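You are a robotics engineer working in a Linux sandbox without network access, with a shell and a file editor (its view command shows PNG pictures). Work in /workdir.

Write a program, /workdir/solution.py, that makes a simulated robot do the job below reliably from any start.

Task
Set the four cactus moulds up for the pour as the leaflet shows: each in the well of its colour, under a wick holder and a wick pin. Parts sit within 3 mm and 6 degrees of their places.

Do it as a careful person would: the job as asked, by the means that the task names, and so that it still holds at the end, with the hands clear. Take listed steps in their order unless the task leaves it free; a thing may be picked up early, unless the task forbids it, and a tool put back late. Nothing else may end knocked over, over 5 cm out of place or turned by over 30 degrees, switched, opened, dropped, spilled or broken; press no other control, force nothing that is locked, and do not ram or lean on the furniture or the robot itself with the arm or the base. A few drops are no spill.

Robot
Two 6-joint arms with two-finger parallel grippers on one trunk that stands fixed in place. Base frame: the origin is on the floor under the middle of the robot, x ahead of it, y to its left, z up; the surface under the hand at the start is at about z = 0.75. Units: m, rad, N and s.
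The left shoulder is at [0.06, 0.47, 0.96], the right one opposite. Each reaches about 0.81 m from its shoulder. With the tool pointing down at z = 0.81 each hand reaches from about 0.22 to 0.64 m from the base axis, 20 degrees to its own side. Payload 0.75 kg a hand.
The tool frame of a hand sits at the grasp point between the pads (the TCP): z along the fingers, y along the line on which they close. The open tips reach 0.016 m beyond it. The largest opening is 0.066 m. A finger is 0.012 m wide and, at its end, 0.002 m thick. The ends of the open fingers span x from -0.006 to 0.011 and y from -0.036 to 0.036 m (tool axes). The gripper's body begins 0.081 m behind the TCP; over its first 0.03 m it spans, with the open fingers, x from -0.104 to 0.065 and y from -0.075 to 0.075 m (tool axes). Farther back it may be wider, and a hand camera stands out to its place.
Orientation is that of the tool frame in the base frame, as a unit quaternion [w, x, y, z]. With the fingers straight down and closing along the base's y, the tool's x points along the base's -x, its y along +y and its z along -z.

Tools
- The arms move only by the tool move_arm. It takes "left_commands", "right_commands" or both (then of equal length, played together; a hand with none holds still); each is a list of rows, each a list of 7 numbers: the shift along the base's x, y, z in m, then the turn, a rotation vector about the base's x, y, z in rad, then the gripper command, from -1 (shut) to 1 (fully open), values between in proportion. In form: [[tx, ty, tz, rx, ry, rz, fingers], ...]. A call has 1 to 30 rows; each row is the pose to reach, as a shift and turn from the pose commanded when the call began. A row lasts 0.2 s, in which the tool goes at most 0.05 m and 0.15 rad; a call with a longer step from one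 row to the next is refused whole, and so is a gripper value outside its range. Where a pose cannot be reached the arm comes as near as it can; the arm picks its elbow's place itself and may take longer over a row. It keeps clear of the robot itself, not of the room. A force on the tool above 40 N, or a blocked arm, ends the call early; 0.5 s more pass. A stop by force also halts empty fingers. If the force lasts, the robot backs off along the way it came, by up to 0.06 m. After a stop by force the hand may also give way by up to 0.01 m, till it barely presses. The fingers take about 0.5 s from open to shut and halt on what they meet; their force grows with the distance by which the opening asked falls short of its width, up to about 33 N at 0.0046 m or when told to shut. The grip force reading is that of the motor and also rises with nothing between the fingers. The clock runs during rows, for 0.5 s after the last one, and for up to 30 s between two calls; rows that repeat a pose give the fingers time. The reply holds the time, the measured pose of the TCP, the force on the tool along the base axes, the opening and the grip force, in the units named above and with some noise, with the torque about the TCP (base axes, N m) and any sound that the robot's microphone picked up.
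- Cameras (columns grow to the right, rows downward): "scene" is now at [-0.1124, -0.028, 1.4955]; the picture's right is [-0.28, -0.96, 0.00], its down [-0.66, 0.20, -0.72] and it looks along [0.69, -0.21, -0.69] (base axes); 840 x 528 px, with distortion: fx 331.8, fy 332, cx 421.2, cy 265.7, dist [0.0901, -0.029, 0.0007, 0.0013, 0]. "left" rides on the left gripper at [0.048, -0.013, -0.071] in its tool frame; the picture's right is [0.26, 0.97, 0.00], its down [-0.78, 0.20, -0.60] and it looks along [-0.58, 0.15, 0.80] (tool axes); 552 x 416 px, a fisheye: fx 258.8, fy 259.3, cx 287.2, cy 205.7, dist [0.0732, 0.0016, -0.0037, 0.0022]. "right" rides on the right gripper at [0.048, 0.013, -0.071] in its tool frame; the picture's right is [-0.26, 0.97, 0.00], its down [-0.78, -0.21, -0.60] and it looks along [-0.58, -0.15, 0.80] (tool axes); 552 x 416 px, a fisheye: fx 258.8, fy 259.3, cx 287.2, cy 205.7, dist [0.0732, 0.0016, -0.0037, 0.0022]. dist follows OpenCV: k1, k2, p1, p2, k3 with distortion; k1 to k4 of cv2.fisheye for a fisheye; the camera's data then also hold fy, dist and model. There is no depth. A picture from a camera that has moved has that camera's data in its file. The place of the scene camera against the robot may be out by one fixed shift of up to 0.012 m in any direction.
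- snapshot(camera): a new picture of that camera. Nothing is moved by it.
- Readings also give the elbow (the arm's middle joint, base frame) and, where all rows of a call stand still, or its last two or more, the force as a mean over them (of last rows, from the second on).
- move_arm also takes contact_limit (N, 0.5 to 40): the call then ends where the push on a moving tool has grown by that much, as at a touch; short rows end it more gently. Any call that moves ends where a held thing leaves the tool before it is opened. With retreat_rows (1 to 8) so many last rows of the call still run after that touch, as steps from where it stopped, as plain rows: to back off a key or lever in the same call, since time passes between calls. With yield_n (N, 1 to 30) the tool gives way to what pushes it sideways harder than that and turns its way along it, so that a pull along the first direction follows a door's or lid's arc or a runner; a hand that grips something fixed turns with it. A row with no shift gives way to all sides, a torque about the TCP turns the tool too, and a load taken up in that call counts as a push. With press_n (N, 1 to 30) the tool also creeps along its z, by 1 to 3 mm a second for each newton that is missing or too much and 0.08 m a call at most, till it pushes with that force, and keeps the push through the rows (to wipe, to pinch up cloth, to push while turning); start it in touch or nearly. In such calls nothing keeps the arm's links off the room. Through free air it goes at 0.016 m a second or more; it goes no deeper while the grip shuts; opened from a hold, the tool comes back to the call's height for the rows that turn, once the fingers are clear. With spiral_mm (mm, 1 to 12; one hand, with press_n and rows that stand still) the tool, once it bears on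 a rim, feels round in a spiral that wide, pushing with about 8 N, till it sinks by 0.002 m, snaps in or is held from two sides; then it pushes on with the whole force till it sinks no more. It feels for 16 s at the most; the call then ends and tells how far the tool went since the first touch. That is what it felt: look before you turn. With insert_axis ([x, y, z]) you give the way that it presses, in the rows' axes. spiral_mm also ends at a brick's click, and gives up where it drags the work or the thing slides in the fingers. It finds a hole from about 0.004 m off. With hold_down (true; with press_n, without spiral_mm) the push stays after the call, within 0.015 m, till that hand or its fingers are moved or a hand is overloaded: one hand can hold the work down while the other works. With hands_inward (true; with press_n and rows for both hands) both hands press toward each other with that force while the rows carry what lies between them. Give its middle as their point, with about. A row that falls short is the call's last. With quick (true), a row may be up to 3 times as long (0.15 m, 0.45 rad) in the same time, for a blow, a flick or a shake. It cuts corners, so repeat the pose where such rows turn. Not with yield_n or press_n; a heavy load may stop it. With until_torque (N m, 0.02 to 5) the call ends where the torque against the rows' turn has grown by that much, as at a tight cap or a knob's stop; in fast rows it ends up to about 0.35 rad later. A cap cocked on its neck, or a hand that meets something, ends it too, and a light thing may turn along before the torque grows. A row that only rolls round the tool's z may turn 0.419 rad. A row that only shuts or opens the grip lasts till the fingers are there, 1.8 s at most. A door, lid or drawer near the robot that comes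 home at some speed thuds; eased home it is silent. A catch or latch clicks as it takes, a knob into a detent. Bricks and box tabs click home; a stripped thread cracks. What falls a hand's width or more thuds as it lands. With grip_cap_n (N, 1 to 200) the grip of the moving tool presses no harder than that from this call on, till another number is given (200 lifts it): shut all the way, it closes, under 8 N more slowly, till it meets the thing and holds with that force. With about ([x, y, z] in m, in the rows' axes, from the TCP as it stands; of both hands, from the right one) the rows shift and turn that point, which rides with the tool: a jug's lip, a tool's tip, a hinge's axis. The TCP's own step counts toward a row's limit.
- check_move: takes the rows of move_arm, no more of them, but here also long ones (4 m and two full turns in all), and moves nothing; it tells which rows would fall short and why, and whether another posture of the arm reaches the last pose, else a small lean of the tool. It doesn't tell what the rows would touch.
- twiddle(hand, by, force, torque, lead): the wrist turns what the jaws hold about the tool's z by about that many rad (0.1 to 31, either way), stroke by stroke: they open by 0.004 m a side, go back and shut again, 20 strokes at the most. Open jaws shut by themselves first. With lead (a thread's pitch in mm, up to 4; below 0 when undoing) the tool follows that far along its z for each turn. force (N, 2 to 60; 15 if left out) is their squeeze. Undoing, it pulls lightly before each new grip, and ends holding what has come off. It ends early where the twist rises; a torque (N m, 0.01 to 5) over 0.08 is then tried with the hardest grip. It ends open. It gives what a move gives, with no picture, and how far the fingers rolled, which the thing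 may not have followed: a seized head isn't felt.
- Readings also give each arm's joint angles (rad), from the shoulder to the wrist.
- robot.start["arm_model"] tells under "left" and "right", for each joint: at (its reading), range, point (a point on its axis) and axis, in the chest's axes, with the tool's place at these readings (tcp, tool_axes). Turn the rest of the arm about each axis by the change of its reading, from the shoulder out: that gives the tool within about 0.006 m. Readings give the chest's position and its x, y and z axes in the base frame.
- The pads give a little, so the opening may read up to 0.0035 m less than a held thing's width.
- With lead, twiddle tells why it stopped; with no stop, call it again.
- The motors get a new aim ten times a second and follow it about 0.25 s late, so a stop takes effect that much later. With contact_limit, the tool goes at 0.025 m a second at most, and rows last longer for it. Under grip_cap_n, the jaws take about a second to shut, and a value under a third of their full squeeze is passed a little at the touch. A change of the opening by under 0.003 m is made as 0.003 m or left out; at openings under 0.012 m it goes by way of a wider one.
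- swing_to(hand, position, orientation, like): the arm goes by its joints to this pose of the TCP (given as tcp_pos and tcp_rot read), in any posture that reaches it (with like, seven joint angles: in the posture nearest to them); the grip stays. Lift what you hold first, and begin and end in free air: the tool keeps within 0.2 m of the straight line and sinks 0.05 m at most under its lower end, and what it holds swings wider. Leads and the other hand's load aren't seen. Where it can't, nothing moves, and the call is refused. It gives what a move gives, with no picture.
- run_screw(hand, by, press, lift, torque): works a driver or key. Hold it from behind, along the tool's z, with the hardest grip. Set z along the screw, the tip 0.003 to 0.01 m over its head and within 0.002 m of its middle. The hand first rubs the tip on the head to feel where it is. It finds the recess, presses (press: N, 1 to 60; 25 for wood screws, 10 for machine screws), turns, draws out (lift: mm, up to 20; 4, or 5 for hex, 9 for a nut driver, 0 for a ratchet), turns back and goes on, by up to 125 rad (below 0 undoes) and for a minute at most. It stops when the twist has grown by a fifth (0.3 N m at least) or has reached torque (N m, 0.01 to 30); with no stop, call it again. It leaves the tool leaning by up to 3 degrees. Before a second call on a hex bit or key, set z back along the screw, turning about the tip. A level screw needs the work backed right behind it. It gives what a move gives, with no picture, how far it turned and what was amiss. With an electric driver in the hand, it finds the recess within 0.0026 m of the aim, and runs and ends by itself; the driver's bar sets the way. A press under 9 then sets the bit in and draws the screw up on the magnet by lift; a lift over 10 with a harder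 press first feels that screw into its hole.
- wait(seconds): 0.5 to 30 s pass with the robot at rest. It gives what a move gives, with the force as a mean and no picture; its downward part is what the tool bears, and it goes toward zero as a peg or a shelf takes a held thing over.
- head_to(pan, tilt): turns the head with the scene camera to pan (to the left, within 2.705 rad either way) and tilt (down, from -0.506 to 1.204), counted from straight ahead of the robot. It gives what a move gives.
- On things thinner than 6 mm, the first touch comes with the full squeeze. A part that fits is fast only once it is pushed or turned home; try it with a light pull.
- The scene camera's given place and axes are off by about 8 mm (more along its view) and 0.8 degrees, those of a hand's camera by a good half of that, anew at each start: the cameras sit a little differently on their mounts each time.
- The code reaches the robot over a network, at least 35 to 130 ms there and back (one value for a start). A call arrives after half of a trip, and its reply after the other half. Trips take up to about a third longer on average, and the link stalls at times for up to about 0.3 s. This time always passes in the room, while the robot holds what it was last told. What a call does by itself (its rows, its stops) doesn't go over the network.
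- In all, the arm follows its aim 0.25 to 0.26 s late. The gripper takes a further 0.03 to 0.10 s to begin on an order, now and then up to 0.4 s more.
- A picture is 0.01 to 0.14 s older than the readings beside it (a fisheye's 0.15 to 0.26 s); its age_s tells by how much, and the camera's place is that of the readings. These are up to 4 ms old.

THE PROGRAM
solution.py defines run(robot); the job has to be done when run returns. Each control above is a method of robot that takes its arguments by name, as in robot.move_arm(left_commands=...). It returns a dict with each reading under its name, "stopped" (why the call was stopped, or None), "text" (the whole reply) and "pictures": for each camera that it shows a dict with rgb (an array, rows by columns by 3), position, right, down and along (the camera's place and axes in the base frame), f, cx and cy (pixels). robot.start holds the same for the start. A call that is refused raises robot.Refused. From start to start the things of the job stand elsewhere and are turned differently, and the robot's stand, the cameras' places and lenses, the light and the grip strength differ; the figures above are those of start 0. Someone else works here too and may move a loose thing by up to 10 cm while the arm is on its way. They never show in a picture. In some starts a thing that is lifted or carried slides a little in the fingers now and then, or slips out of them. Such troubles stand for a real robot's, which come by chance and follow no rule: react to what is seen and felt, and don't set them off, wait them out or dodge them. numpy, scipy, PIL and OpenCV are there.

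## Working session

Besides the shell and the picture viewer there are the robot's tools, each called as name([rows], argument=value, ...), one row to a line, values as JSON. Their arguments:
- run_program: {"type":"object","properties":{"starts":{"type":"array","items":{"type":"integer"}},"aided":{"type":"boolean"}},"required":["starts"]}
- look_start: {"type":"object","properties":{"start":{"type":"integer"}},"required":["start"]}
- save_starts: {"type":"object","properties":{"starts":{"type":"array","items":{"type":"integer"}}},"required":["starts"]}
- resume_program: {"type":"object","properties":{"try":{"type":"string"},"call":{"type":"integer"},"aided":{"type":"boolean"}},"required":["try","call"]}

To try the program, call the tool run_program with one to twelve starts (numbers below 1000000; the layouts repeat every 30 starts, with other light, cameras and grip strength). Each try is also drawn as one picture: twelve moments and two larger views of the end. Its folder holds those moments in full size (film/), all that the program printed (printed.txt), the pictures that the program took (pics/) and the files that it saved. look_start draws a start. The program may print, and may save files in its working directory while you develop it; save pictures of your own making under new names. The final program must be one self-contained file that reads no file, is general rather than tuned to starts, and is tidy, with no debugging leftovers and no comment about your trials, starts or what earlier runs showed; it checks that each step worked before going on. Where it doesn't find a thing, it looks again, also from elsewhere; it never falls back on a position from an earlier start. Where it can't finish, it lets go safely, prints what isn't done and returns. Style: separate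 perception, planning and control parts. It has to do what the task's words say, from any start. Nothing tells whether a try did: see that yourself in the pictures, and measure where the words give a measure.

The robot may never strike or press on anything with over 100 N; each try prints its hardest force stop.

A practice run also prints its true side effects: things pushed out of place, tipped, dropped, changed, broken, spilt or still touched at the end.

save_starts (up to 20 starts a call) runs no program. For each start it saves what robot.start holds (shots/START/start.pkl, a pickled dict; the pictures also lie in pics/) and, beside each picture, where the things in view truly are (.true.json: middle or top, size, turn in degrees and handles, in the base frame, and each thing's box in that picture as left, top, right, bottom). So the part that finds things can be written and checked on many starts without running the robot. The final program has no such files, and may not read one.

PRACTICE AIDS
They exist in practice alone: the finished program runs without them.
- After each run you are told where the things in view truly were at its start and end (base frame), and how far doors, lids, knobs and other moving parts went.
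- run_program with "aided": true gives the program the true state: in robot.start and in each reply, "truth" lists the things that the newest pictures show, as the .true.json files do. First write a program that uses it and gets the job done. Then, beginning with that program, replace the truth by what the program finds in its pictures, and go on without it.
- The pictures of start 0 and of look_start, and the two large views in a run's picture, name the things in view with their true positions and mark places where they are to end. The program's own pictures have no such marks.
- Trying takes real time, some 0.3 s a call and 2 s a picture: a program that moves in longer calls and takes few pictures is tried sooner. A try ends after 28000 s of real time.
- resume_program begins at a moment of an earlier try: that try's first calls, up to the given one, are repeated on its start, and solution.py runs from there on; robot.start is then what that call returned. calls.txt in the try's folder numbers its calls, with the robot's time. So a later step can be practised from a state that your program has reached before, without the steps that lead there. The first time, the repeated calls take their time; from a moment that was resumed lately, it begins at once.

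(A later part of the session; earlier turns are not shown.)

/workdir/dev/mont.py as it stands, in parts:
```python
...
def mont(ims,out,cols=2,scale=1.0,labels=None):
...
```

run_program(starts=[1020,1021,1022,1023,1024,1026,1030,1034,1037,1042,1047,1048])

```text
start 1020: the program ran to its end; ended at 829 s after 539 calls; force stops 0; side effects: none; picture: runs/039_start1020/film.png
truly, at the start (base frame, m): pink cactus mould middle [0.415, 0.235, 0.779], turned -90.0 degrees; three-hole wick holder middle [0.415, -0.28, 0.773], turned -90.0 degrees; wick pin middle [0.285, -0.24, 0.792], turned -90.0 degrees; blue cactus mould middle [0.315, 0.235, 0.779], turned -90.0 degrees; three-hole wick holder middle [0.415, -0.32, 0.773], turned -90.0 degrees; wick pin middle [0.285, -0.29, 0.792], turned -90.0 degrees; yellow cactus mould middle [0.415, 0.147, 0.779], turned -90.0 degrees; three-hole wick holder middle [0.415, -0.36, 0.773], turned -90.0 degrees; wick pin middle [0.285, -0.34, 0.792], turned -90.0 degrees; purple cactus mould middle [0.315, 0.147, 0.779], turned -90.0 degrees; three-hole wick holder middle [0.415, -0.4, 0.773], turned -90.0 degrees; wick pin middle [0.285, -0.39, 0.792], turned -90.0 degrees; mould stand middle [0.415, -0.07, 0.789], turned -90.0 degrees; cactus mould board middle [0.355, -0.07, 0.778], turned -90.0 degrees; seven-cup succulent mould middle [0.561, -0.113, 0.836], turned -80.0 degrees; kitchen scale tare button middle [0.539, 0.02, 0.769], slid to -0.0 (shut 0.0, open 0.002)
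truly, at the end (base frame, m): pink cactus mould middle [0.415, 0.05, 0.787], turned -90.0 degrees; three-hole wick holder middle [0.415, 0.049, 0.81], turned -90.0 degrees; wick pin middle [0.415, 0.05, 0.799], turned -90.0 degrees; blue cactus mould middle [0.415, -0.03, 0.787], turned -90.0 degrees; three-hole wick holder middle [0.415, -0.031, 0.81], turned -90.0 degrees; wick pin middle [0.415, -0.031, 0.799], turned -86.0 degrees; yellow cactus mould middle [0.415, -0.111, 0.787], turned -90.0 degrees; three-hole wick holder middle [0.415, -0.11, 0.81], turned -90.0 degrees; wick pin middle [0.416, -0.11, 0.799], turned -89.0 degrees; purple cactus mould middle [0.415, -0.19, 0.787], turned -90.0 degrees; three-hole wick holder middle [0.414, -0.19, 0.81], turned -90.0 degrees; wick pin middle [0.415, -0.19, 0.799], turned -87.0 degrees; small flower mould middle [0.534, -0.583, 0.756], turned -65.0 degrees; cactus mould middle [0.537, -0.638, 0.769], turned -90.0 degrees; flat daisy mould middle [0.573, -0.511, 0.755], turned -77.0 degrees; ink pad middle [0.6, 0.495, 0.758], turned -90.0 degrees
truly, parts that move: kitchen scale tare button slides from 0 (shut) to 2 (open) mm: -0 at the start, -0 to -0 on the way, -0 at the end; tool case lid turns from 0 (shut) to 100 (open) degrees: -0 at the start, -0 to -0 on the way, -0 at the end
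advance: the left arm stopped: stopped in row 5 (left hand): the held thing left the tool; the commanded pose is now the measured one
advance: the right camera doesn't show the kit where it should be
advance: a part isn't where it was

start 1021: the program ran to its end; ended at 852 s after 537 calls; force stops 0; side effects: none; picture: runs/039_start1021/film.png
truly, at the start (base frame, m): pink cactus mould middle [0.465, 0.235, 0.779], turned -90.0 degrees; three-hole wick holder middle [0.465, -0.28, 0.773], turned -90.0 degrees; wick pin middle [0.335, -0.24, 0.792], turned -90.0 degrees; blue cactus mould middle [0.365, 0.235, 0.779], turned -90.0 degrees; three-hole wick holder middle [0.465, -0.32, 0.773], turned -90.0 degrees; wick pin middle [0.335, -0.29, 0.792], turned -90.0 degrees; yellow cactus mould middle [0.465, 0.147, 0.779], turned -90.0 degrees; three-hole wick holder middle [0.465, -0.36, 0.773], turned -90.0 degrees; wick pin middle [0.335, -0.34, 0.792], turned -90.0 degrees; purple cactus mould middle [0.365, 0.147, 0.779], turned -90.0 degrees; three-hole wick holder middle [0.465, -0.4, 0.773], turned -90.0 degrees; wick pin middle [0.335, -0.39, 0.792], turned -90.0 degrees; cactus mould board middle [0.405, -0.07, 0.778], turned -90.0 degrees; mould stand middle [0.465, -0.07, 0.789], turned -90.0 degrees; kitchen scale tare button middle [0.589, 0.02, 0.769], slid to -0.0 (shut 0.0, open 0.002); seven-cup succulent mould middle [0.611, -0.113, 0.836], turned -80.0 degrees
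truly, at the end (base frame, m): pink cactus mould middle [0.465, 0.049, 0.787], turned -90.0 degrees; three-hole wick holder middle [0.465, 0.05, 0.81], turned 90.0 degrees; wick pin middle [0.465, 0.049, 0.799], turned -88.0 degrees; blue cactus mould middle [0.465, -0.031, 0.787], turned -90.0 degrees; three-hole wick holder middle [0.465, -0.031, 0.81], turned -90.0 degrees; wick pin middle [0.465, -0.03, 0.799], turned -88.0 degrees; yellow cactus mould middle [0.465, -0.111, 0.787], turned -90.0 degrees; three-hole wick holder middle [0.465, -0.111, 0.81], turned -90.0 degrees; wick pin middle [0.464, -0.111, 0.799], turned -90.0 degrees; purple cactus mould middle [0.465, -0.19, 0.787], turned -90.0 degrees; three-hole wick holder middle [0.465, -0.19, 0.81], turned -90.0 degrees; wick pin middle [0.465, -0.189, 0.799], turned -89.0 degrees; small flower mould middle [0.585, -0.583, 0.756], turned -65.0 degrees; cactus mould middle [0.588, -0.638, 0.769], turned -90.0 degrees; flat daisy mould middle [0.623, -0.511, 0.755], turned -77.0 degrees; ink pad middle [0.65, 0.495, 0.758], turned -90.0 degrees
truly, parts that move: kitchen scale tare button slides from 0 (shut) to 2 (open) mm: -0 at the start, -0 to -0 on the way, -0 at the end; heat dial turns from 0 (shut) to 252 (open) degrees: 0 at the start, 0 to 0 on the way, 0 at the end; tool case lid turns from 0 (shut) to 100 (open) degrees: -0 at the start, -0 to -0 on the way, -0 at the end
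advance: the part has come to sit too badly in the fingers

start 1022: the program ran to its end; ended at 881 s after 552 calls; force stops 0; side effects: none; picture: runs/039_start1022/film.png
truly, at the start (base frame, m): pink cactus mould middle [0.415, 0.285, 0.779], turned -90.0 degrees; three-hole wick holder middle [0.415, -0.23, 0.773], turned -90.0 degrees; wick pin middle [0.285, -0.19, 0.792], turned -90.0 degrees; blue cactus mould middle [0.315, 0.285, 0.779], turned -90.0 degrees; three-hole wick holder middle [0.415, -0.27, 0.773], turned -90.0 degrees; wick pin middle [0.285, -0.24, 0.792], turned -90.0 degrees; yellow cactus mould middle [0.415, 0.197, 0.779], turned -90.0 degrees; three-hole wick holder middle [0.415, -0.31, 0.773], turned -90.0 degrees; wick pin middle [0.285, -0.29, 0.792], turned -90.0 degrees; purple cactus mould middle [0.315, 0.197, 0.779], turned -90.0 degrees; three-hole wick holder middle [0.415, -0.35, 0.773], turned -90.0 degrees; wick pin middle [0.285, -0.34, 0.792], turned -90.0 degrees; cactus mould board middle [0.355, -0.02, 0.778], turned -90.0 degrees; mould stand middle [0.415, -0.02, 0.789], turned -90.0 degrees; seven-cup succulent mould middle [0.561, -0.063, 0.836], turned -80.0 degrees; kitchen scale tare button middle [0.539, 0.07, 0.769], slid to -0.0 (shut 0.0, open 0.002)
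truly, at the end (base frame, m): pink cactus mould middle [0.415, 0.1, 0.787], turned -90.0 degrees; three-hole wick holder middle [0.414, 0.1, 0.81], turned -90.0 degrees; wick pin middle [0.415, 0.099, 0.799], turned 44.0 degrees; blue cactus mould middle [0.416, 0.02, 0.787], turned -89.0 degrees; three-hole wick holder middle [0.415, 0.02, 0.81], turned -90.0 degrees; wick pin middle [0.415, 0.02, 0.799], turned -88.0 degrees; yellow cactus mould middle [0.414, -0.06, 0.787], turned -90.0 degrees; three-hole wick holder middle [0.415, -0.06, 0.81], turned -90.0 degrees; wick pin middle [0.415, -0.06, 0.799], turned -90.0 degrees; purple cactus mould middle [0.415, -0.14, 0.787], turned -91.0 degrees; three-hole wick holder middle [0.415, -0.14, 0.81], turned -90.0 degrees; wick pin middle [0.415, -0.141, 0.799], turned -95.0 degrees; cactus mould middle [0.538, -0.588, 0.769], turned -90.0 degrees; small flower mould middle [0.535, -0.533, 0.756], turned -65.0 degrees; brown mailer box middle [0.552, 0.4, 0.763], turned -88.0 degrees; flat daisy mould middle [0.573, -0.461, 0.755], turned -77.0 degrees
truly, parts that move: kitchen scale tare button slides from 0 (shut) to 2 (open) mm: -0 at the start, -0 to -0 on the way, -0 at the end; heat dial turns from 0 (shut) to 252 (open) degrees: 0 at the start, 0 to 0 on the way, 0 at the end; tool case lid turns from 0 (shut) to 100 (open) degrees: -0 at the start, -0 to -0 on the way, -0 at the end
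advance: a part isn't where it was

start 1023: the program ran to its end; ended at 657 s after 395 calls; force stops 0; side effects: none; picture: runs/039_start1023/film.png
truly, at the start (base frame, m): pink cactus mould middle [0.415, 0.185, 0.779], turned -90.0 degrees; three-hole wick holder middle [0.415, -0.33, 0.773], turned -90.0 degrees; wick pin middle [0.285, -0.29, 0.792], turned -90.0 degrees; blue cactus mould middle [0.315, 0.185, 0.779], turned -90.0 degrees; three-hole wick holder middle [0.415, -0.37, 0.773], turned -90.0 degrees; wick pin middle [0.285, -0.34, 0.792], turned -90.0 degrees; yellow cactus mould middle [0.415, 0.097, 0.779], turned -90.0 degrees; three-hole wick holder middle [0.415, -0.41, 0.773], turned -90.0 degrees; wick pin middle [0.285, -0.39, 0.792], turned -90.0 degrees; purple cactus mould middle [0.315, 0.097, 0.779], turned -90.0 degrees; three-hole wick holder middle [0.415, -0.45, 0.773], turned -90.0 degrees; wick pin middle [0.285, -0.44, 0.792], turned -90.0 degrees; mould stand middle [0.415, -0.12, 0.789], turned -90.0 degrees; cactus mould board middle [0.355, -0.12, 0.778], turned -90.0 degrees; seven-cup succulent mould middle [0.561, -0.163, 0.836], turned -80.0 degrees; kitchen scale tare button middle [0.539, -0.03, 0.769], slid to -0.0 (shut 0.0, open 0.002)
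truly, at the end (base frame, m): pink cactus mould middle [0.415, 0.0, 0.787], turned -90.0 degrees; three-hole wick holder middle [0.415, -0.001, 0.81], turned -90.0 degrees; wick pin middle [0.415, -0.001, 0.799], turned -93.0 degrees; blue cactus mould middle [0.415, -0.081, 0.787], turned -90.0 degrees; three-hole wick holder middle [0.415, -0.08, 0.81], turned -90.0 degrees; wick pin middle [0.415, -0.081, 0.799], turned -89.0 degrees; yellow cactus mould middle [0.415, -0.16, 0.787], turned -90.0 degrees; three-hole wick holder middle [0.414, -0.161, 0.81], turned -90.0 degrees; wick pin middle [0.414, -0.161, 0.799], turned -90.0 degrees; purple cactus mould middle [0.415, -0.24, 0.787], turned -90.0 degrees; three-hole wick holder middle [0.415, -0.24, 0.81], turned -90.0 degrees; wick pin middle [0.414, -0.24, 0.799], turned -90.0 degrees; small flower mould middle [0.534, -0.633, 0.756], turned -65.0 degrees; flat daisy mould middle [0.573, -0.561, 0.755], turned -77.0 degrees; cactus mould middle [0.537, -0.688, 0.769], turned -90.0 degrees; ink pad middle [0.6, 0.445, 0.758], turned -90.0 degrees
truly, parts that move: kitchen scale tare button slides from 0 (shut) to 2 (open) mm: -0 at the start, -0 to -0 on the way, -0 at the end; tool case lid turns from 0 (shut) to 100 (open) degrees: -0 at the start, -0 to -0 on the way, -0 at the end

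start 1024: the program ran to its end; ended at 650 s after 419 calls; force stops 0; side effects: none; picture: runs/039_start1024/film.png
truly, at the start (base frame, m): pink cactus mould middle [0.515, 0.085, 0.779], turned -90.0 degrees; three-hole wick holder middle [0.515, -0.43, 0.773], turned -90.0 degrees; wick pin middle [0.385, -0.39, 0.792], turned -90.0 degrees; blue cactus mould middle [0.415, 0.085, 0.779], turned -90.0 degrees; three-hole wick holder middle [0.515, -0.47, 0.773], turned -90.0 degrees; wick pin middle [0.385, -0.44, 0.792], turned -90.0 degrees; yellow cactus mould middle [0.515, -0.003, 0.779], turned -90.0 degrees; three-hole wick holder middle [0.515, -0.51, 0.773], turned -90.0 degrees; wick pin middle [0.385, -0.49, 0.792], turned -90.0 degrees; purple cactus mould middle [0.415, -0.003, 0.779], turned -90.0 degrees; three-hole wick holder middle [0.515, -0.55, 0.773], turned -90.0 degrees; wick pin middle [0.385, -0.54, 0.792], turned -90.0 degrees; cactus mould board middle [0.455, -0.22, 0.778], turned -90.0 degrees; mould stand middle [0.515, -0.22, 0.789], turned -90.0 degrees; seven-cup succulent mould middle [0.661, -0.263, 0.836], turned -80.0 degrees; kitchen scale tare button middle [0.639, -0.13, 0.769], slid to -0.0 (shut 0.0, open 0.002)
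truly, at the end (base frame, m): pink cactus mould middle [0.514, -0.1, 0.787], turned -90.0 degrees; three-hole wick holder middle [0.515, -0.101, 0.81], turned -90.0 degrees; wick pin middle [0.514, -0.101, 0.799], turned -89.0 degrees; blue cactus mould middle [0.514, -0.18, 0.787], turned -90.0 degrees; three-hole wick holder middle [0.514, -0.18, 0.81], turned -90.0 degrees; wick pin middle [0.514, -0.18, 0.799], turned -94.0 degrees; yellow cactus mould middle [0.516, -0.26, 0.787], turned -90.0 degrees; three-hole wick holder middle [0.514, -0.26, 0.81], turned -90.0 degrees; wick pin middle [0.515, -0.26, 0.799], turned -88.0 degrees; purple cactus mould middle [0.515, -0.34, 0.787], turned -90.0 degrees; three-hole wick holder middle [0.515, -0.341, 0.81], turned -90.0 degrees; wick pin middle [0.515, -0.341, 0.799], turned -90.0 degrees; cactus mould board middle [0.455, -0.22, 0.778], turned -90.0 degrees; mould stand middle [0.515, -0.22, 0.789], turned -90.0 degrees
truly, parts that move: kitchen scale tare button slides from 0 (shut) to 2 (open) mm: -0 at the start, -0 to -0 on the way, -0 at the end; tool case lid turns from 0 (shut) to 100 (open) degrees: -0 at the start, -0 to -0 on the way, -0 at the end

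start 1026: the program ran to its end; ended at 910 s after 574 calls; force stops 0; side effects: none; picture: runs/039_start1026/film.png
truly, at the start (base frame, m): pink cactus mould middle [0.515, 0.185, 0.779], turned -90.0 degrees; three-hole wick holder middle [0.515, -0.33, 0.773], turned -90.0 degrees; wick pin middle [0.385, -0.29, 0.792], turned -90.0 degrees; blue cactus mould middle [0.415, 0.185, 0.779], turned -90.0 degrees; three-hole wick holder middle [0.515, -0.37, 0.773], turned -90.0 degrees; wick pin middle [0.385, -0.34, 0.792], turned -90.0 degrees; yellow cactus mould middle [0.515, 0.097, 0.779], turned -90.0 degrees; three-hole wick holder middle [0.515, -0.41, 0.773], turned -90.0 degrees; wick pin middle [0.385, -0.39, 0.792], turned -90.0 degrees; purple cactus mould middle [0.415, 0.097, 0.779], turned -90.0 degrees; three-hole wick holder middle [0.515, -0.45, 0.773], turned -90.0 degrees; wick pin middle [0.385, -0.44, 0.792], turned -90.0 degrees; cactus mould board middle [0.455, -0.12, 0.778], turned -90.0 degrees; mould stand middle [0.515, -0.12, 0.789], turned -90.0 degrees; round candle glass middle [0.66, 0.16, 0.773], turned -90.0 degrees; brown mailer box middle [0.652, 0.3, 0.763], turned -88.0 degrees
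truly, at the end (base frame, m): pink cactus mould middle [0.515, 0.001, 0.787], turned -90.0 degrees; three-hole wick holder middle [0.515, 0.0, 0.81], turned -90.0 degrees; wick pin middle [0.515, 0.0, 0.799], turned 143.0 degrees; blue cactus mould middle [0.515, -0.08, 0.787], turned -90.0 degrees; three-hole wick holder middle [0.515, -0.081, 0.81], turned -90.0 degrees; wick pin middle [0.514, -0.081, 0.799], turned -90.0 degrees; yellow cactus mould middle [0.515, -0.16, 0.787], turned -90.0 degrees; three-hole wick holder middle [0.514, -0.161, 0.81], turned -90.0 degrees; wick pin middle [0.514, -0.161, 0.799], turned -67.0 degrees; purple cactus mould middle [0.515, -0.241, 0.787], turned -90.0 degrees; three-hole wick holder middle [0.514, -0.24, 0.81], turned -90.0 degrees; wick pin middle [0.515, -0.24, 0.799], turned -91.0 degrees; small flower mould middle [0.634, -0.633, 0.756], turned -65.0 degrees
truly, parts that move: kitchen scale tare button slides from 0 (shut) to 2 (open) mm: -0 at the start, -0 to -0 on the way, -0 at the end; tool case lid turns from 0 (shut) to 100 (open) degrees: -0 at the start, -0 to -0 on the way, -0 at the end
advance: the right arm stopped: stopped in row 10 (right hand): the held thing left the tool; the commanded pose is now the measured one

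start 1030: the program ran to its end; ended at 715 s after 432 calls; force stops 0; side effects: none; picture: runs/039_start1030/film.png
truly, at the start (base frame, m): pink cactus mould middle [0.465, 0.185, 0.779], turned -90.0 degrees; three-hole wick holder middle [0.465, -0.33, 0.773], turned -90.0 degrees; wick pin middle [0.335, -0.29, 0.792], turned -90.0 degrees; blue cactus mould middle [0.365, 0.185, 0.779], turned -90.0 degrees; three-hole wick holder middle [0.465, -0.37, 0.773], turned -90.0 degrees; wick pin middle [0.335, -0.34, 0.792], turned -90.0 degrees; yellow cactus mould middle [0.465, 0.097, 0.779], turned -90.0 degrees; three-hole wick holder middle [0.465, -0.41, 0.773], turned -90.0 degrees; wick pin middle [0.335, -0.39, 0.792], turned -90.0 degrees; purple cactus mould middle [0.365, 0.097, 0.779], turned -90.0 degrees; three-hole wick holder middle [0.465, -0.45, 0.773], turned -90.0 degrees; wick pin middle [0.335, -0.44, 0.792], turned -90.0 degrees; cactus mould board middle [0.405, -0.12, 0.778], turned -90.0 degrees; mould stand middle [0.465, -0.12, 0.789], turned -90.0 degrees; brown mailer box middle [0.602, 0.3, 0.763], turned -88.0 degrees; seven-cup succulent mould middle [0.611, -0.163, 0.836], turned -80.0 degrees
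truly, at the end (base frame, m): pink cactus mould middle [0.465, 0.0, 0.787], turned -90.0 degrees; three-hole wick holder middle [0.465, -0.001, 0.81], turned -90.0 degrees; wick pin middle [0.465, -0.001, 0.799], turned -91.0 degrees; blue cactus mould middle [0.466, -0.08, 0.787], turned -90.0 degrees; three-hole wick holder middle [0.465, -0.08, 0.81], turned -90.0 degrees; wick pin middle [0.464, -0.08, 0.799], turned -91.0 degrees; yellow cactus mould middle [0.465, -0.16, 0.787], turned -90.0 degrees; three-hole wick holder middle [0.465, -0.161, 0.81], turned -90.0 degrees; wick pin middle [0.464, -0.161, 0.799], turned -92.0 degrees; purple cactus mould middle [0.466, -0.24, 0.787], turned -90.0 degrees; three-hole wick holder middle [0.465, -0.241, 0.81], turned -90.0 degrees; wick pin middle [0.465, -0.241, 0.799], turned -91.0 degrees; small flower mould middle [0.585, -0.633, 0.756], turned -65.0 degrees; cactus mould middle [0.588, -0.688, 0.769], turned -90.0 degrees; flat daisy mould middle [0.623, -0.561, 0.755], turned -77.0 degrees; ink pad middle [0.65, 0.445, 0.758], turned -90.0 degrees
truly, parts that move: kitchen scale tare button slides from 0 (shut) to 2 (open) mm: -0 at the start, -0 to -0 on the way, -0 at the end; tool case lid turns from 0 (shut) to 100 (open) degrees: -0 at the start, -0 to -0 on the way, -0 at the end
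advance: a part isn't where it was

start 1034: the program ran to its end; ended at 796 s after 503 calls; force stops 0; side effects: none; picture: runs/039_start1034/film.png
truly, at the start (base frame, m): pink cactus mould middle [0.515, 0.185, 0.779], turned -90.0 degrees; three-hole wick holder middle [0.515, -0.33, 0.773], turned -90.0 degrees; wick pin middle [0.385, -0.29, 0.792], turned -90.0 degrees; blue cactus mould middle [0.415, 0.185, 0.779], turned -90.0 degrees; three-hole wick holder middle [0.515, -0.37, 0.773], turned -90.0 degrees; wick pin middle [0.385, -0.34, 0.792], turned -90.0 degrees; yellow cactus mould middle [0.515, 0.097, 0.779], turned -90.0 degrees; three-hole wick holder middle [0.515, -0.41, 0.773], turned -90.0 degrees; wick pin middle [0.385, -0.39, 0.792], turned -90.0 degrees; purple cactus mould middle [0.415, 0.097, 0.779], turned -90.0 degrees; three-hole wick holder middle [0.515, -0.45, 0.773], turned -90.0 degrees; wick pin middle [0.385, -0.44, 0.792], turned -90.0 degrees; cactus mould board middle [0.455, -0.12, 0.778], turned -90.0 degrees; mould stand middle [0.515, -0.12, 0.789], turned -90.0 degrees; seven-cup succulent mould middle [0.661, -0.163, 0.836], turned -80.0 degrees; kitchen scale tare button middle [0.639, -0.03, 0.769], slid to -0.0 (shut 0.0, open 0.002)
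truly, at the end (base frame, m): pink cactus mould middle [0.516, -0.001, 0.787], turned -90.0 degrees; three-hole wick holder middle [0.514, 0.0, 0.81], turned -90.0 degrees; wick pin middle [0.515, 0.0, 0.799], turned -93.0 degrees; blue cactus mould middle [0.515, -0.08, 0.787], turned -90.0 degrees; three-hole wick holder middle [0.515, -0.08, 0.81], turned -90.0 degrees; wick pin middle [0.515, -0.08, 0.799], turned -89.0 degrees; yellow cactus mould middle [0.516, -0.16, 0.787], turned -90.0 degrees; three-hole wick holder middle [0.515, -0.16, 0.81], turned -90.0 degrees; wick pin middle [0.515, -0.16, 0.799], turned -89.0 degrees; purple cactus mould middle [0.514, -0.24, 0.787], turned -90.0 degrees; three-hole wick holder middle [0.515, -0.241, 0.81], turned -90.0 degrees; wick pin middle [0.514, -0.241, 0.799], turned -88.0 degrees; small flower mould middle [0.635, -0.633, 0.756], turned -65.0 degrees
truly, parts that move: kitchen scale tare button slides from 0 (shut) to 2 (open) mm: -0 at the start, -0 to -0 on the way, -0 at the end; tool case lid turns from 0 (shut) to 100 (open) degrees: -0 at the start, -0 to -0 on the way, -0 at the end
advance: the part has come to sit too badly in the fingers

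start 1037: the program ran to its end; ended at 754 s after 477 calls; force stops 0; side effects: none; picture: runs/039_start1037/film.png
truly, at the start (base frame, m): pink cactus mould middle [0.465, 0.085, 0.779], turned -90.0 degrees; three-hole wick holder middle [0.465, -0.43, 0.773], turned -90.0 degrees; wick pin middle [0.335, -0.39, 0.792], turned -90.0 degrees; blue cactus mould middle [0.365, 0.085, 0.779], turned -90.0 degrees; three-hole wick holder middle [0.465, -0.47, 0.773], turned -90.0 degrees; wick pin middle [0.335, -0.44, 0.792], turned -90.0 degrees; yellow cactus mould middle [0.465, -0.003, 0.779], turned -90.0 degrees; three-hole wick holder middle [0.465, -0.51, 0.773], turned -90.0 degrees; wick pin middle [0.335, -0.49, 0.792], turned -90.0 degrees; purple cactus mould middle [0.365, -0.003, 0.779], turned -90.0 degrees; three-hole wick holder middle [0.465, -0.55, 0.773], turned -90.0 degrees; wick pin middle [0.335, -0.54, 0.792], turned -90.0 degrees; mould stand middle [0.465, -0.22, 0.789], turned -90.0 degrees; cactus mould board middle [0.405, -0.22, 0.778], turned -90.0 degrees; seven-cup succulent mould middle [0.611, -0.263, 0.836], turned -80.0 degrees; kitchen scale tare button middle [0.589, -0.13, 0.769], slid to -0.0 (shut 0.0, open 0.002)
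truly, at the end (base frame, m): pink cactus mould middle [0.465, -0.1, 0.787], turned -90.0 degrees; three-hole wick holder middle [0.465, -0.1, 0.81], turned -90.0 degrees; wick pin middle [0.464, -0.1, 0.799], turned -90.0 degrees; blue cactus mould middle [0.465, -0.181, 0.787], turned -90.0 degrees; three-hole wick holder middle [0.464, -0.18, 0.81], turned -90.0 degrees; wick pin middle [0.464, -0.18, 0.799], turned -93.0 degrees; yellow cactus mould middle [0.464, -0.26, 0.787], turned -90.0 degrees; three-hole wick holder middle [0.465, -0.261, 0.81], turned -90.0 degrees; wick pin middle [0.464, -0.261, 0.799], turned -93.0 degrees; purple cactus mould middle [0.464, -0.339, 0.787], turned -90.0 degrees; three-hole wick holder middle [0.464, -0.34, 0.81], turned -90.0 degrees; wick pin middle [0.464, -0.34, 0.799], turned -91.0 degrees; cactus mould board middle [0.405, -0.22, 0.778], turned -90.0 degrees; mould stand middle [0.465, -0.22, 0.789], turned -90.0 degrees; pink heart mould middle [0.634, -0.441, 0.756], turned -87.0 degrees; flat daisy mould middle [0.623, -0.661, 0.755], turned -77.0 degrees
truly, parts that move: kitchen scale tare button slides from 0 (shut) to 2 (open) mm: -0 at the start, -0 to -0 on the way, -0 at the end; tool case lid turns from 0 (shut) to 100 (open) degrees: -0 at the start, -0 to -0 on the way, -0 at the end
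advance: a part isn't where it was

start 1042: the program ran to its end; ended at 862 s after 527 calls; force stops 0; side effects: none; picture: runs/039_start1042/film.png
truly, at the start (base frame, m): pink cactus mould middle [0.465, 0.285, 0.779], turned -90.0 degrees; three-hole wick holder middle [0.465, -0.23, 0.773], turned -90.0 degrees; wick pin middle [0.335, -0.19, 0.792], turned -90.0 degrees; blue cactus mould middle [0.365, 0.285, 0.779], turned -90.0 degrees; three-hole wick holder middle [0.465, -0.27, 0.773], turned -90.0 degrees; wick pin middle [0.335, -0.24, 0.792], turned -90.0 degrees; yellow cactus mould middle [0.465, 0.197, 0.779], turned -90.0 degrees; three-hole wick holder middle [0.465, -0.31, 0.773], turned -90.0 degrees; wick pin middle [0.335, -0.29, 0.792], turned -90.0 degrees; purple cactus mould middle [0.365, 0.197, 0.779], turned -90.0 degrees; three-hole wick holder middle [0.465, -0.35, 0.773], turned -90.0 degrees; wick pin middle [0.335, -0.34, 0.792], turned -90.0 degrees; cactus mould board middle [0.405, -0.02, 0.778], turned -90.0 degrees; mould stand middle [0.465, -0.02, 0.789], turned -90.0 degrees; seven-cup succulent mould middle [0.611, -0.063, 0.836], turned -80.0 degrees; kitchen scale tare button middle [0.589, 0.07, 0.769], slid to -0.0 (shut 0.0, open 0.002)
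truly, at the end (base frame, m): pink cactus mould middle [0.465, 0.1, 0.787], turned -90.0 degrees; three-hole wick holder middle [0.465, 0.1, 0.81], turned -90.0 degrees; wick pin middle [0.465, 0.1, 0.799], turned 51.0 degrees; blue cactus mould middle [0.465, 0.02, 0.787], turned -90.0 degrees; three-hole wick holder middle [0.465, 0.019, 0.81], turned -90.0 degrees; wick pin middle [0.465, 0.019, 0.799], turned -89.0 degrees; yellow cactus mould middle [0.464, -0.061, 0.787], turned -90.0 degrees; three-hole wick holder middle [0.465, -0.06, 0.81], turned -90.0 degrees; wick pin middle [0.464, -0.061, 0.799], turned -88.0 degrees; purple cactus mould middle [0.465, -0.141, 0.787], turned -90.0 degrees; three-hole wick holder middle [0.465, -0.141, 0.81], turned -90.0 degrees; wick pin middle [0.465, -0.141, 0.799], turned -89.0 degrees; cactus mould middle [0.587, -0.588, 0.769], turned -90.0 degrees; small flower mould middle [0.584, -0.533, 0.756], turned -65.0 degrees; brown mailer box middle [0.602, 0.4, 0.763], turned -88.0 degrees; flat daisy mould middle [0.623, -0.461, 0.755], turned -77.0 degrees
truly, parts that move: kitchen scale tare button slides from 0 (shut) to 2 (open) mm: -0 at the start, -0 to -0 on the way, -0 at the end; heat dial turns from 0 (shut) to 252 (open) degrees: 0 at the start, 0 to 0 on the way, 0 at the end; tool case lid turns from 0 (shut) to 100 (open) degrees: -0 at the start, -0 to -0 on the way, -0 at the end
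advance: a part isn't where it was

start 1047: the program ran to its end; ended at 758 s after 496 calls; force stops 0; side effects: none; picture: runs/039_start1047/film.png
truly, at the start (base frame, m): pink cactus mould middle [0.465, 0.135, 0.779], turned -90.0 degrees; three-hole wick holder middle [0.465, -0.38, 0.773], turned -90.0 degrees; wick pin middle [0.335, -0.34, 0.792], turned -90.0 degrees; blue cactus mould middle [0.365, 0.135, 0.779], turned -90.0 degrees; three-hole wick holder middle [0.465, -0.42, 0.773], turned -90.0 degrees; wick pin middle [0.335, -0.39, 0.792], turned -90.0 degrees; yellow cactus mould middle [0.465, 0.047, 0.779], turned -90.0 degrees; three-hole wick holder middle [0.465, -0.46, 0.773], turned -90.0 degrees; wick pin middle [0.335, -0.44, 0.792], turned -90.0 degrees; purple cactus mould middle [0.365, 0.047, 0.779], turned -90.0 degrees; three-hole wick holder middle [0.465, -0.5, 0.773], turned -90.0 degrees; wick pin middle [0.335, -0.49, 0.792], turned -90.0 degrees; cactus mould board middle [0.405, -0.17, 0.778], turned -90.0 degrees; mould stand middle [0.465, -0.17, 0.789], turned -90.0 degrees; seven-cup succulent mould middle [0.611, -0.213, 0.836], turned -80.0 degrees; kitchen scale tare button middle [0.589, -0.08, 0.769], slid to -0.0 (shut 0.0, open 0.002)
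truly, at the end (base frame, m): pink cactus mould middle [0.465, -0.05, 0.787], turned -90.0 degrees; three-hole wick holder middle [0.465, -0.05, 0.81], turned -90.0 degrees; wick pin middle [0.465, -0.051, 0.799], turned -88.0 degrees; blue cactus mould middle [0.465, -0.13, 0.787], turned -90.0 degrees; three-hole wick holder middle [0.466, -0.13, 0.81], turned -90.0 degrees; wick pin middle [0.465, -0.13, 0.799], turned -91.0 degrees; yellow cactus mould middle [0.466, -0.21, 0.787], turned -90.0 degrees; three-hole wick holder middle [0.466, -0.21, 0.81], turned -90.0 degrees; wick pin middle [0.466, -0.21, 0.799], turned -91.0 degrees; purple cactus mould middle [0.465, -0.29, 0.787], turned -90.0 degrees; three-hole wick holder middle [0.465, -0.29, 0.81], turned -90.0 degrees; wick pin middle [0.464, -0.29, 0.799], turned -90.0 degrees; small flower mould middle [0.585, -0.683, 0.756], turned -65.0 degrees; cactus mould board middle [0.405, -0.17, 0.778], turned -90.0 degrees; flat daisy mould middle [0.623, -0.611, 0.755], turned -77.0 degrees; cactus mould middle [0.588, -0.738, 0.769], turned -90.0 degrees
truly, parts that move: kitchen scale tare button slides from 0 (shut) to 2 (open) mm: -0 at the start, -0 to -0 on the way, -0 at the end; tool case lid turns from 0 (shut) to 100 (open) degrees: -0 at the start, -0 to -0 on the way, -0 at the end

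start 1048: the program ran to its end; ended at 908 s after 539 calls; force stops 0; side effects: none; picture: runs/039_start1048/film.png
truly, at the start (base frame, m): pink cactus mould middle [0.415, 0.135, 0.779], turned -90.0 degrees; three-hole wick holder middle [0.415, -0.38, 0.773], turned -90.0 degrees; wick pin middle [0.285, -0.34, 0.792], turned -90.0 degrees; blue cactus mould middle [0.315, 0.135, 0.779], turned -90.0 degrees; three-hole wick holder middle [0.415, -0.42, 0.773], turned -90.0 degrees; wick pin middle [0.285, -0.39, 0.792], turned -90.0 degrees; yellow cactus mould middle [0.415, 0.047, 0.779], turned -90.0 degrees; three-hole wick holder middle [0.415, -0.46, 0.773], turned -90.0 degrees; wick pin middle [0.285, -0.44, 0.792], turned -90.0 degrees; purple cactus mould middle [0.315, 0.047, 0.779], turned -90.0 degrees; three-hole wick holder middle [0.415, -0.5, 0.773], turned -90.0 degrees; wick pin middle [0.285, -0.49, 0.792], turned -90.0 degrees; mould stand middle [0.415, -0.17, 0.789], turned -90.0 degrees; cactus mould board middle [0.355, -0.17, 0.778], turned -90.0 degrees; kitchen scale tare button middle [0.539, -0.08, 0.769], slid to -0.0 (shut 0.0, open 0.002); seven-cup succulent mould middle [0.561, -0.213, 0.836], turned -80.0 degrees
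truly, at the end (base frame, m): pink cactus mould middle [0.415, -0.05, 0.787], turned -90.0 degrees; three-hole wick holder middle [0.415, -0.051, 0.81], turned -90.0 degrees; wick pin middle [0.415, -0.05, 0.799], turned -90.0 degrees; blue cactus mould middle [0.414, -0.131, 0.787], turned -90.0 degrees; three-hole wick holder middle [0.415, -0.131, 0.81], turned -90.0 degrees; wick pin middle [0.415, -0.131, 0.799], turned -89.0 degrees; yellow cactus mould middle [0.415, -0.209, 0.787], turned -90.0 degrees; three-hole wick holder middle [0.415, -0.21, 0.81], turned -90.0 degrees; wick pin middle [0.414, -0.209, 0.799], turned 1.0 degrees; purple cactus mould middle [0.416, -0.29, 0.787], turned -90.0 degrees; three-hole wick holder middle [0.415, -0.291, 0.81], turned -90.0 degrees; wick pin middle [0.415, -0.291, 0.799], turned -85.0 degrees; small flower mould middle [0.535, -0.683, 0.756], turned -65.0 degrees; flat daisy mould middle [0.573, -0.611, 0.755], turned -77.0 degrees; ink pad middle [0.6, 0.395, 0.758], turned -90.0 degrees; cactus mould middle [0.538, -0.738, 0.769], turned -90.0 degrees
truly, parts that move: kitchen scale tare button slides from 0 (shut) to 2 (open) mm: -0 at the start, -0 to -0 on the way, -0 at the end; tool case lid turns from 0 (shut) to 100 (open) degrees: -0 at the start, -0 to -0 on the way, -0 at the end
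advance: a part isn't where it was
advance: the right arm stopped: stopped in row 8 (right hand): the held thing left the tool; the commanded pose is now the measured one
advance: the right arm stopped: stopped in row 6 (right hand): the held thing left the tool; the commanded pose is now the measured one
```

View /workdir/runs/039_start1020/film.png

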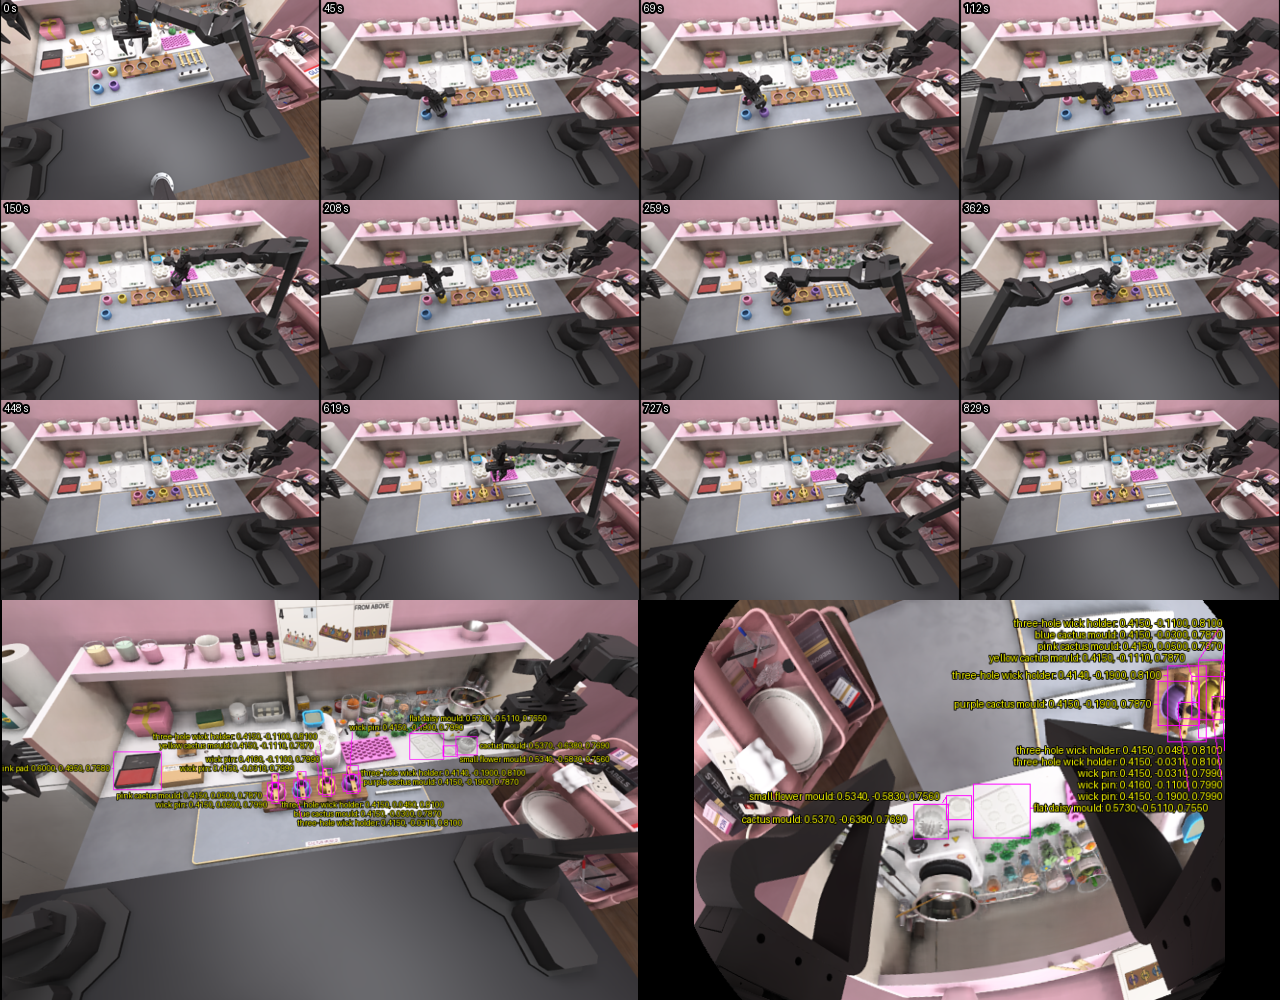

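```bash
cd /workdir; ls runs/039_start1020 runs/039_start1020/film; ls runs/039_start1020/pics | tail -12; cat dev/mont.py; for d in runs/039_*; do echo $d $(cat $d/printed.txt | wc -l); done
```

```text
runs/039_start1020:
calls.txt
film
film.png
pics
printed.txt
solution.py

runs/039_start1020/film:
00_0s.png
01_45s.png
02_69s.png
03_112s.png
04_150s.png
05_208s.png
06_259s.png
07_362s.png
08_448s.png
09_619s.png
10_727s.png
11_829s.png
569_right.json
569_right.png
572_right.json
572_right.png
576_right.json
576_right.png
579_right.json
579_right.png
582_right.json
582_right.png
585_right.json
585_right.png
import sys,cv2,numpy as np
def mont(ims,out,cols=2,scale=1.0,labels=None):
    ims=[cv2.imread(i) if isinstance(i,str) else i for i in ims]
    ims=[cv2.resize(i,None,fx=scale,fy=scale,interpolation=cv2.INTER_CUBIC if scale>1 else cv2.INTER_AREA) if scale!=1 else i.copy() for i in ims]
    h=max(i.shape[0] for i in ims); w=max(i.shape[1] for i in ims)
    rows=(len(ims)+cols-1)//cols
    M=np.zeros((rows*h,cols*w,3),np.uint8)
    for k,i in enumerate(ims):
        if labels: cv2.putText(i,str(labels[k]),(4,16),0,0.5,(0,255,255),1,cv2.LINE_AA)
        M[k//cols*h:k//cols*h+i.shape[0],k%cols*w:k%cols*w+i.shape[1]]=i
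    cv2.imwrite(out,M)
if __name__=='__main__':
    mont(sys.argv[4:],sys.argv[1],int(sys.argv[2]),float(sys.argv[3]),[a.split('/')[-1] for a in sys.argv[4:]])
runs/039_start1020 3
runs/039_start1021 1
runs/039_start1022 1
runs/039_start1023 0
runs/039_start1024 0
runs/039_start1026 1
runs/039_start1030 1
runs/039_start1034 1
runs/039_start1037 1
runs/039_start1042 1
runs/039_start1047 0
runs/039_start1048 3
```

```bash
cd /workdir; cat > dev/closeups.py <<'EOF'
import sys,glob,cv2
sys.path.insert(0,'/workdir/dev')
from mont import mont
ims=[];lab=[]
for d in sys.argv[2:]:
    F=sorted(glob.glob(d+'/pics/*.png'),key=lambda f:int(f.split('/')[-1].split('_')[0]))[-4:]
    for f in F:
        im=cv2.imread(f); ims.append(im[10:250,130:450]); lab.append(d.split('start')[1]+' '+f.split('/')[-1][:-4])
mont(ims,sys.argv[1],4,1.0,lab)
EOF
python3 dev/closeups.py v/c1.png runs/039_start102[0-3]; python3 dev/closeups.py v/c2.png runs/039_start102[46] runs/039_start103[04]; python3 dev/closeups.py v/c3.png runs/039_start1037 runs/039_start104*
```

```text
(no output)
```

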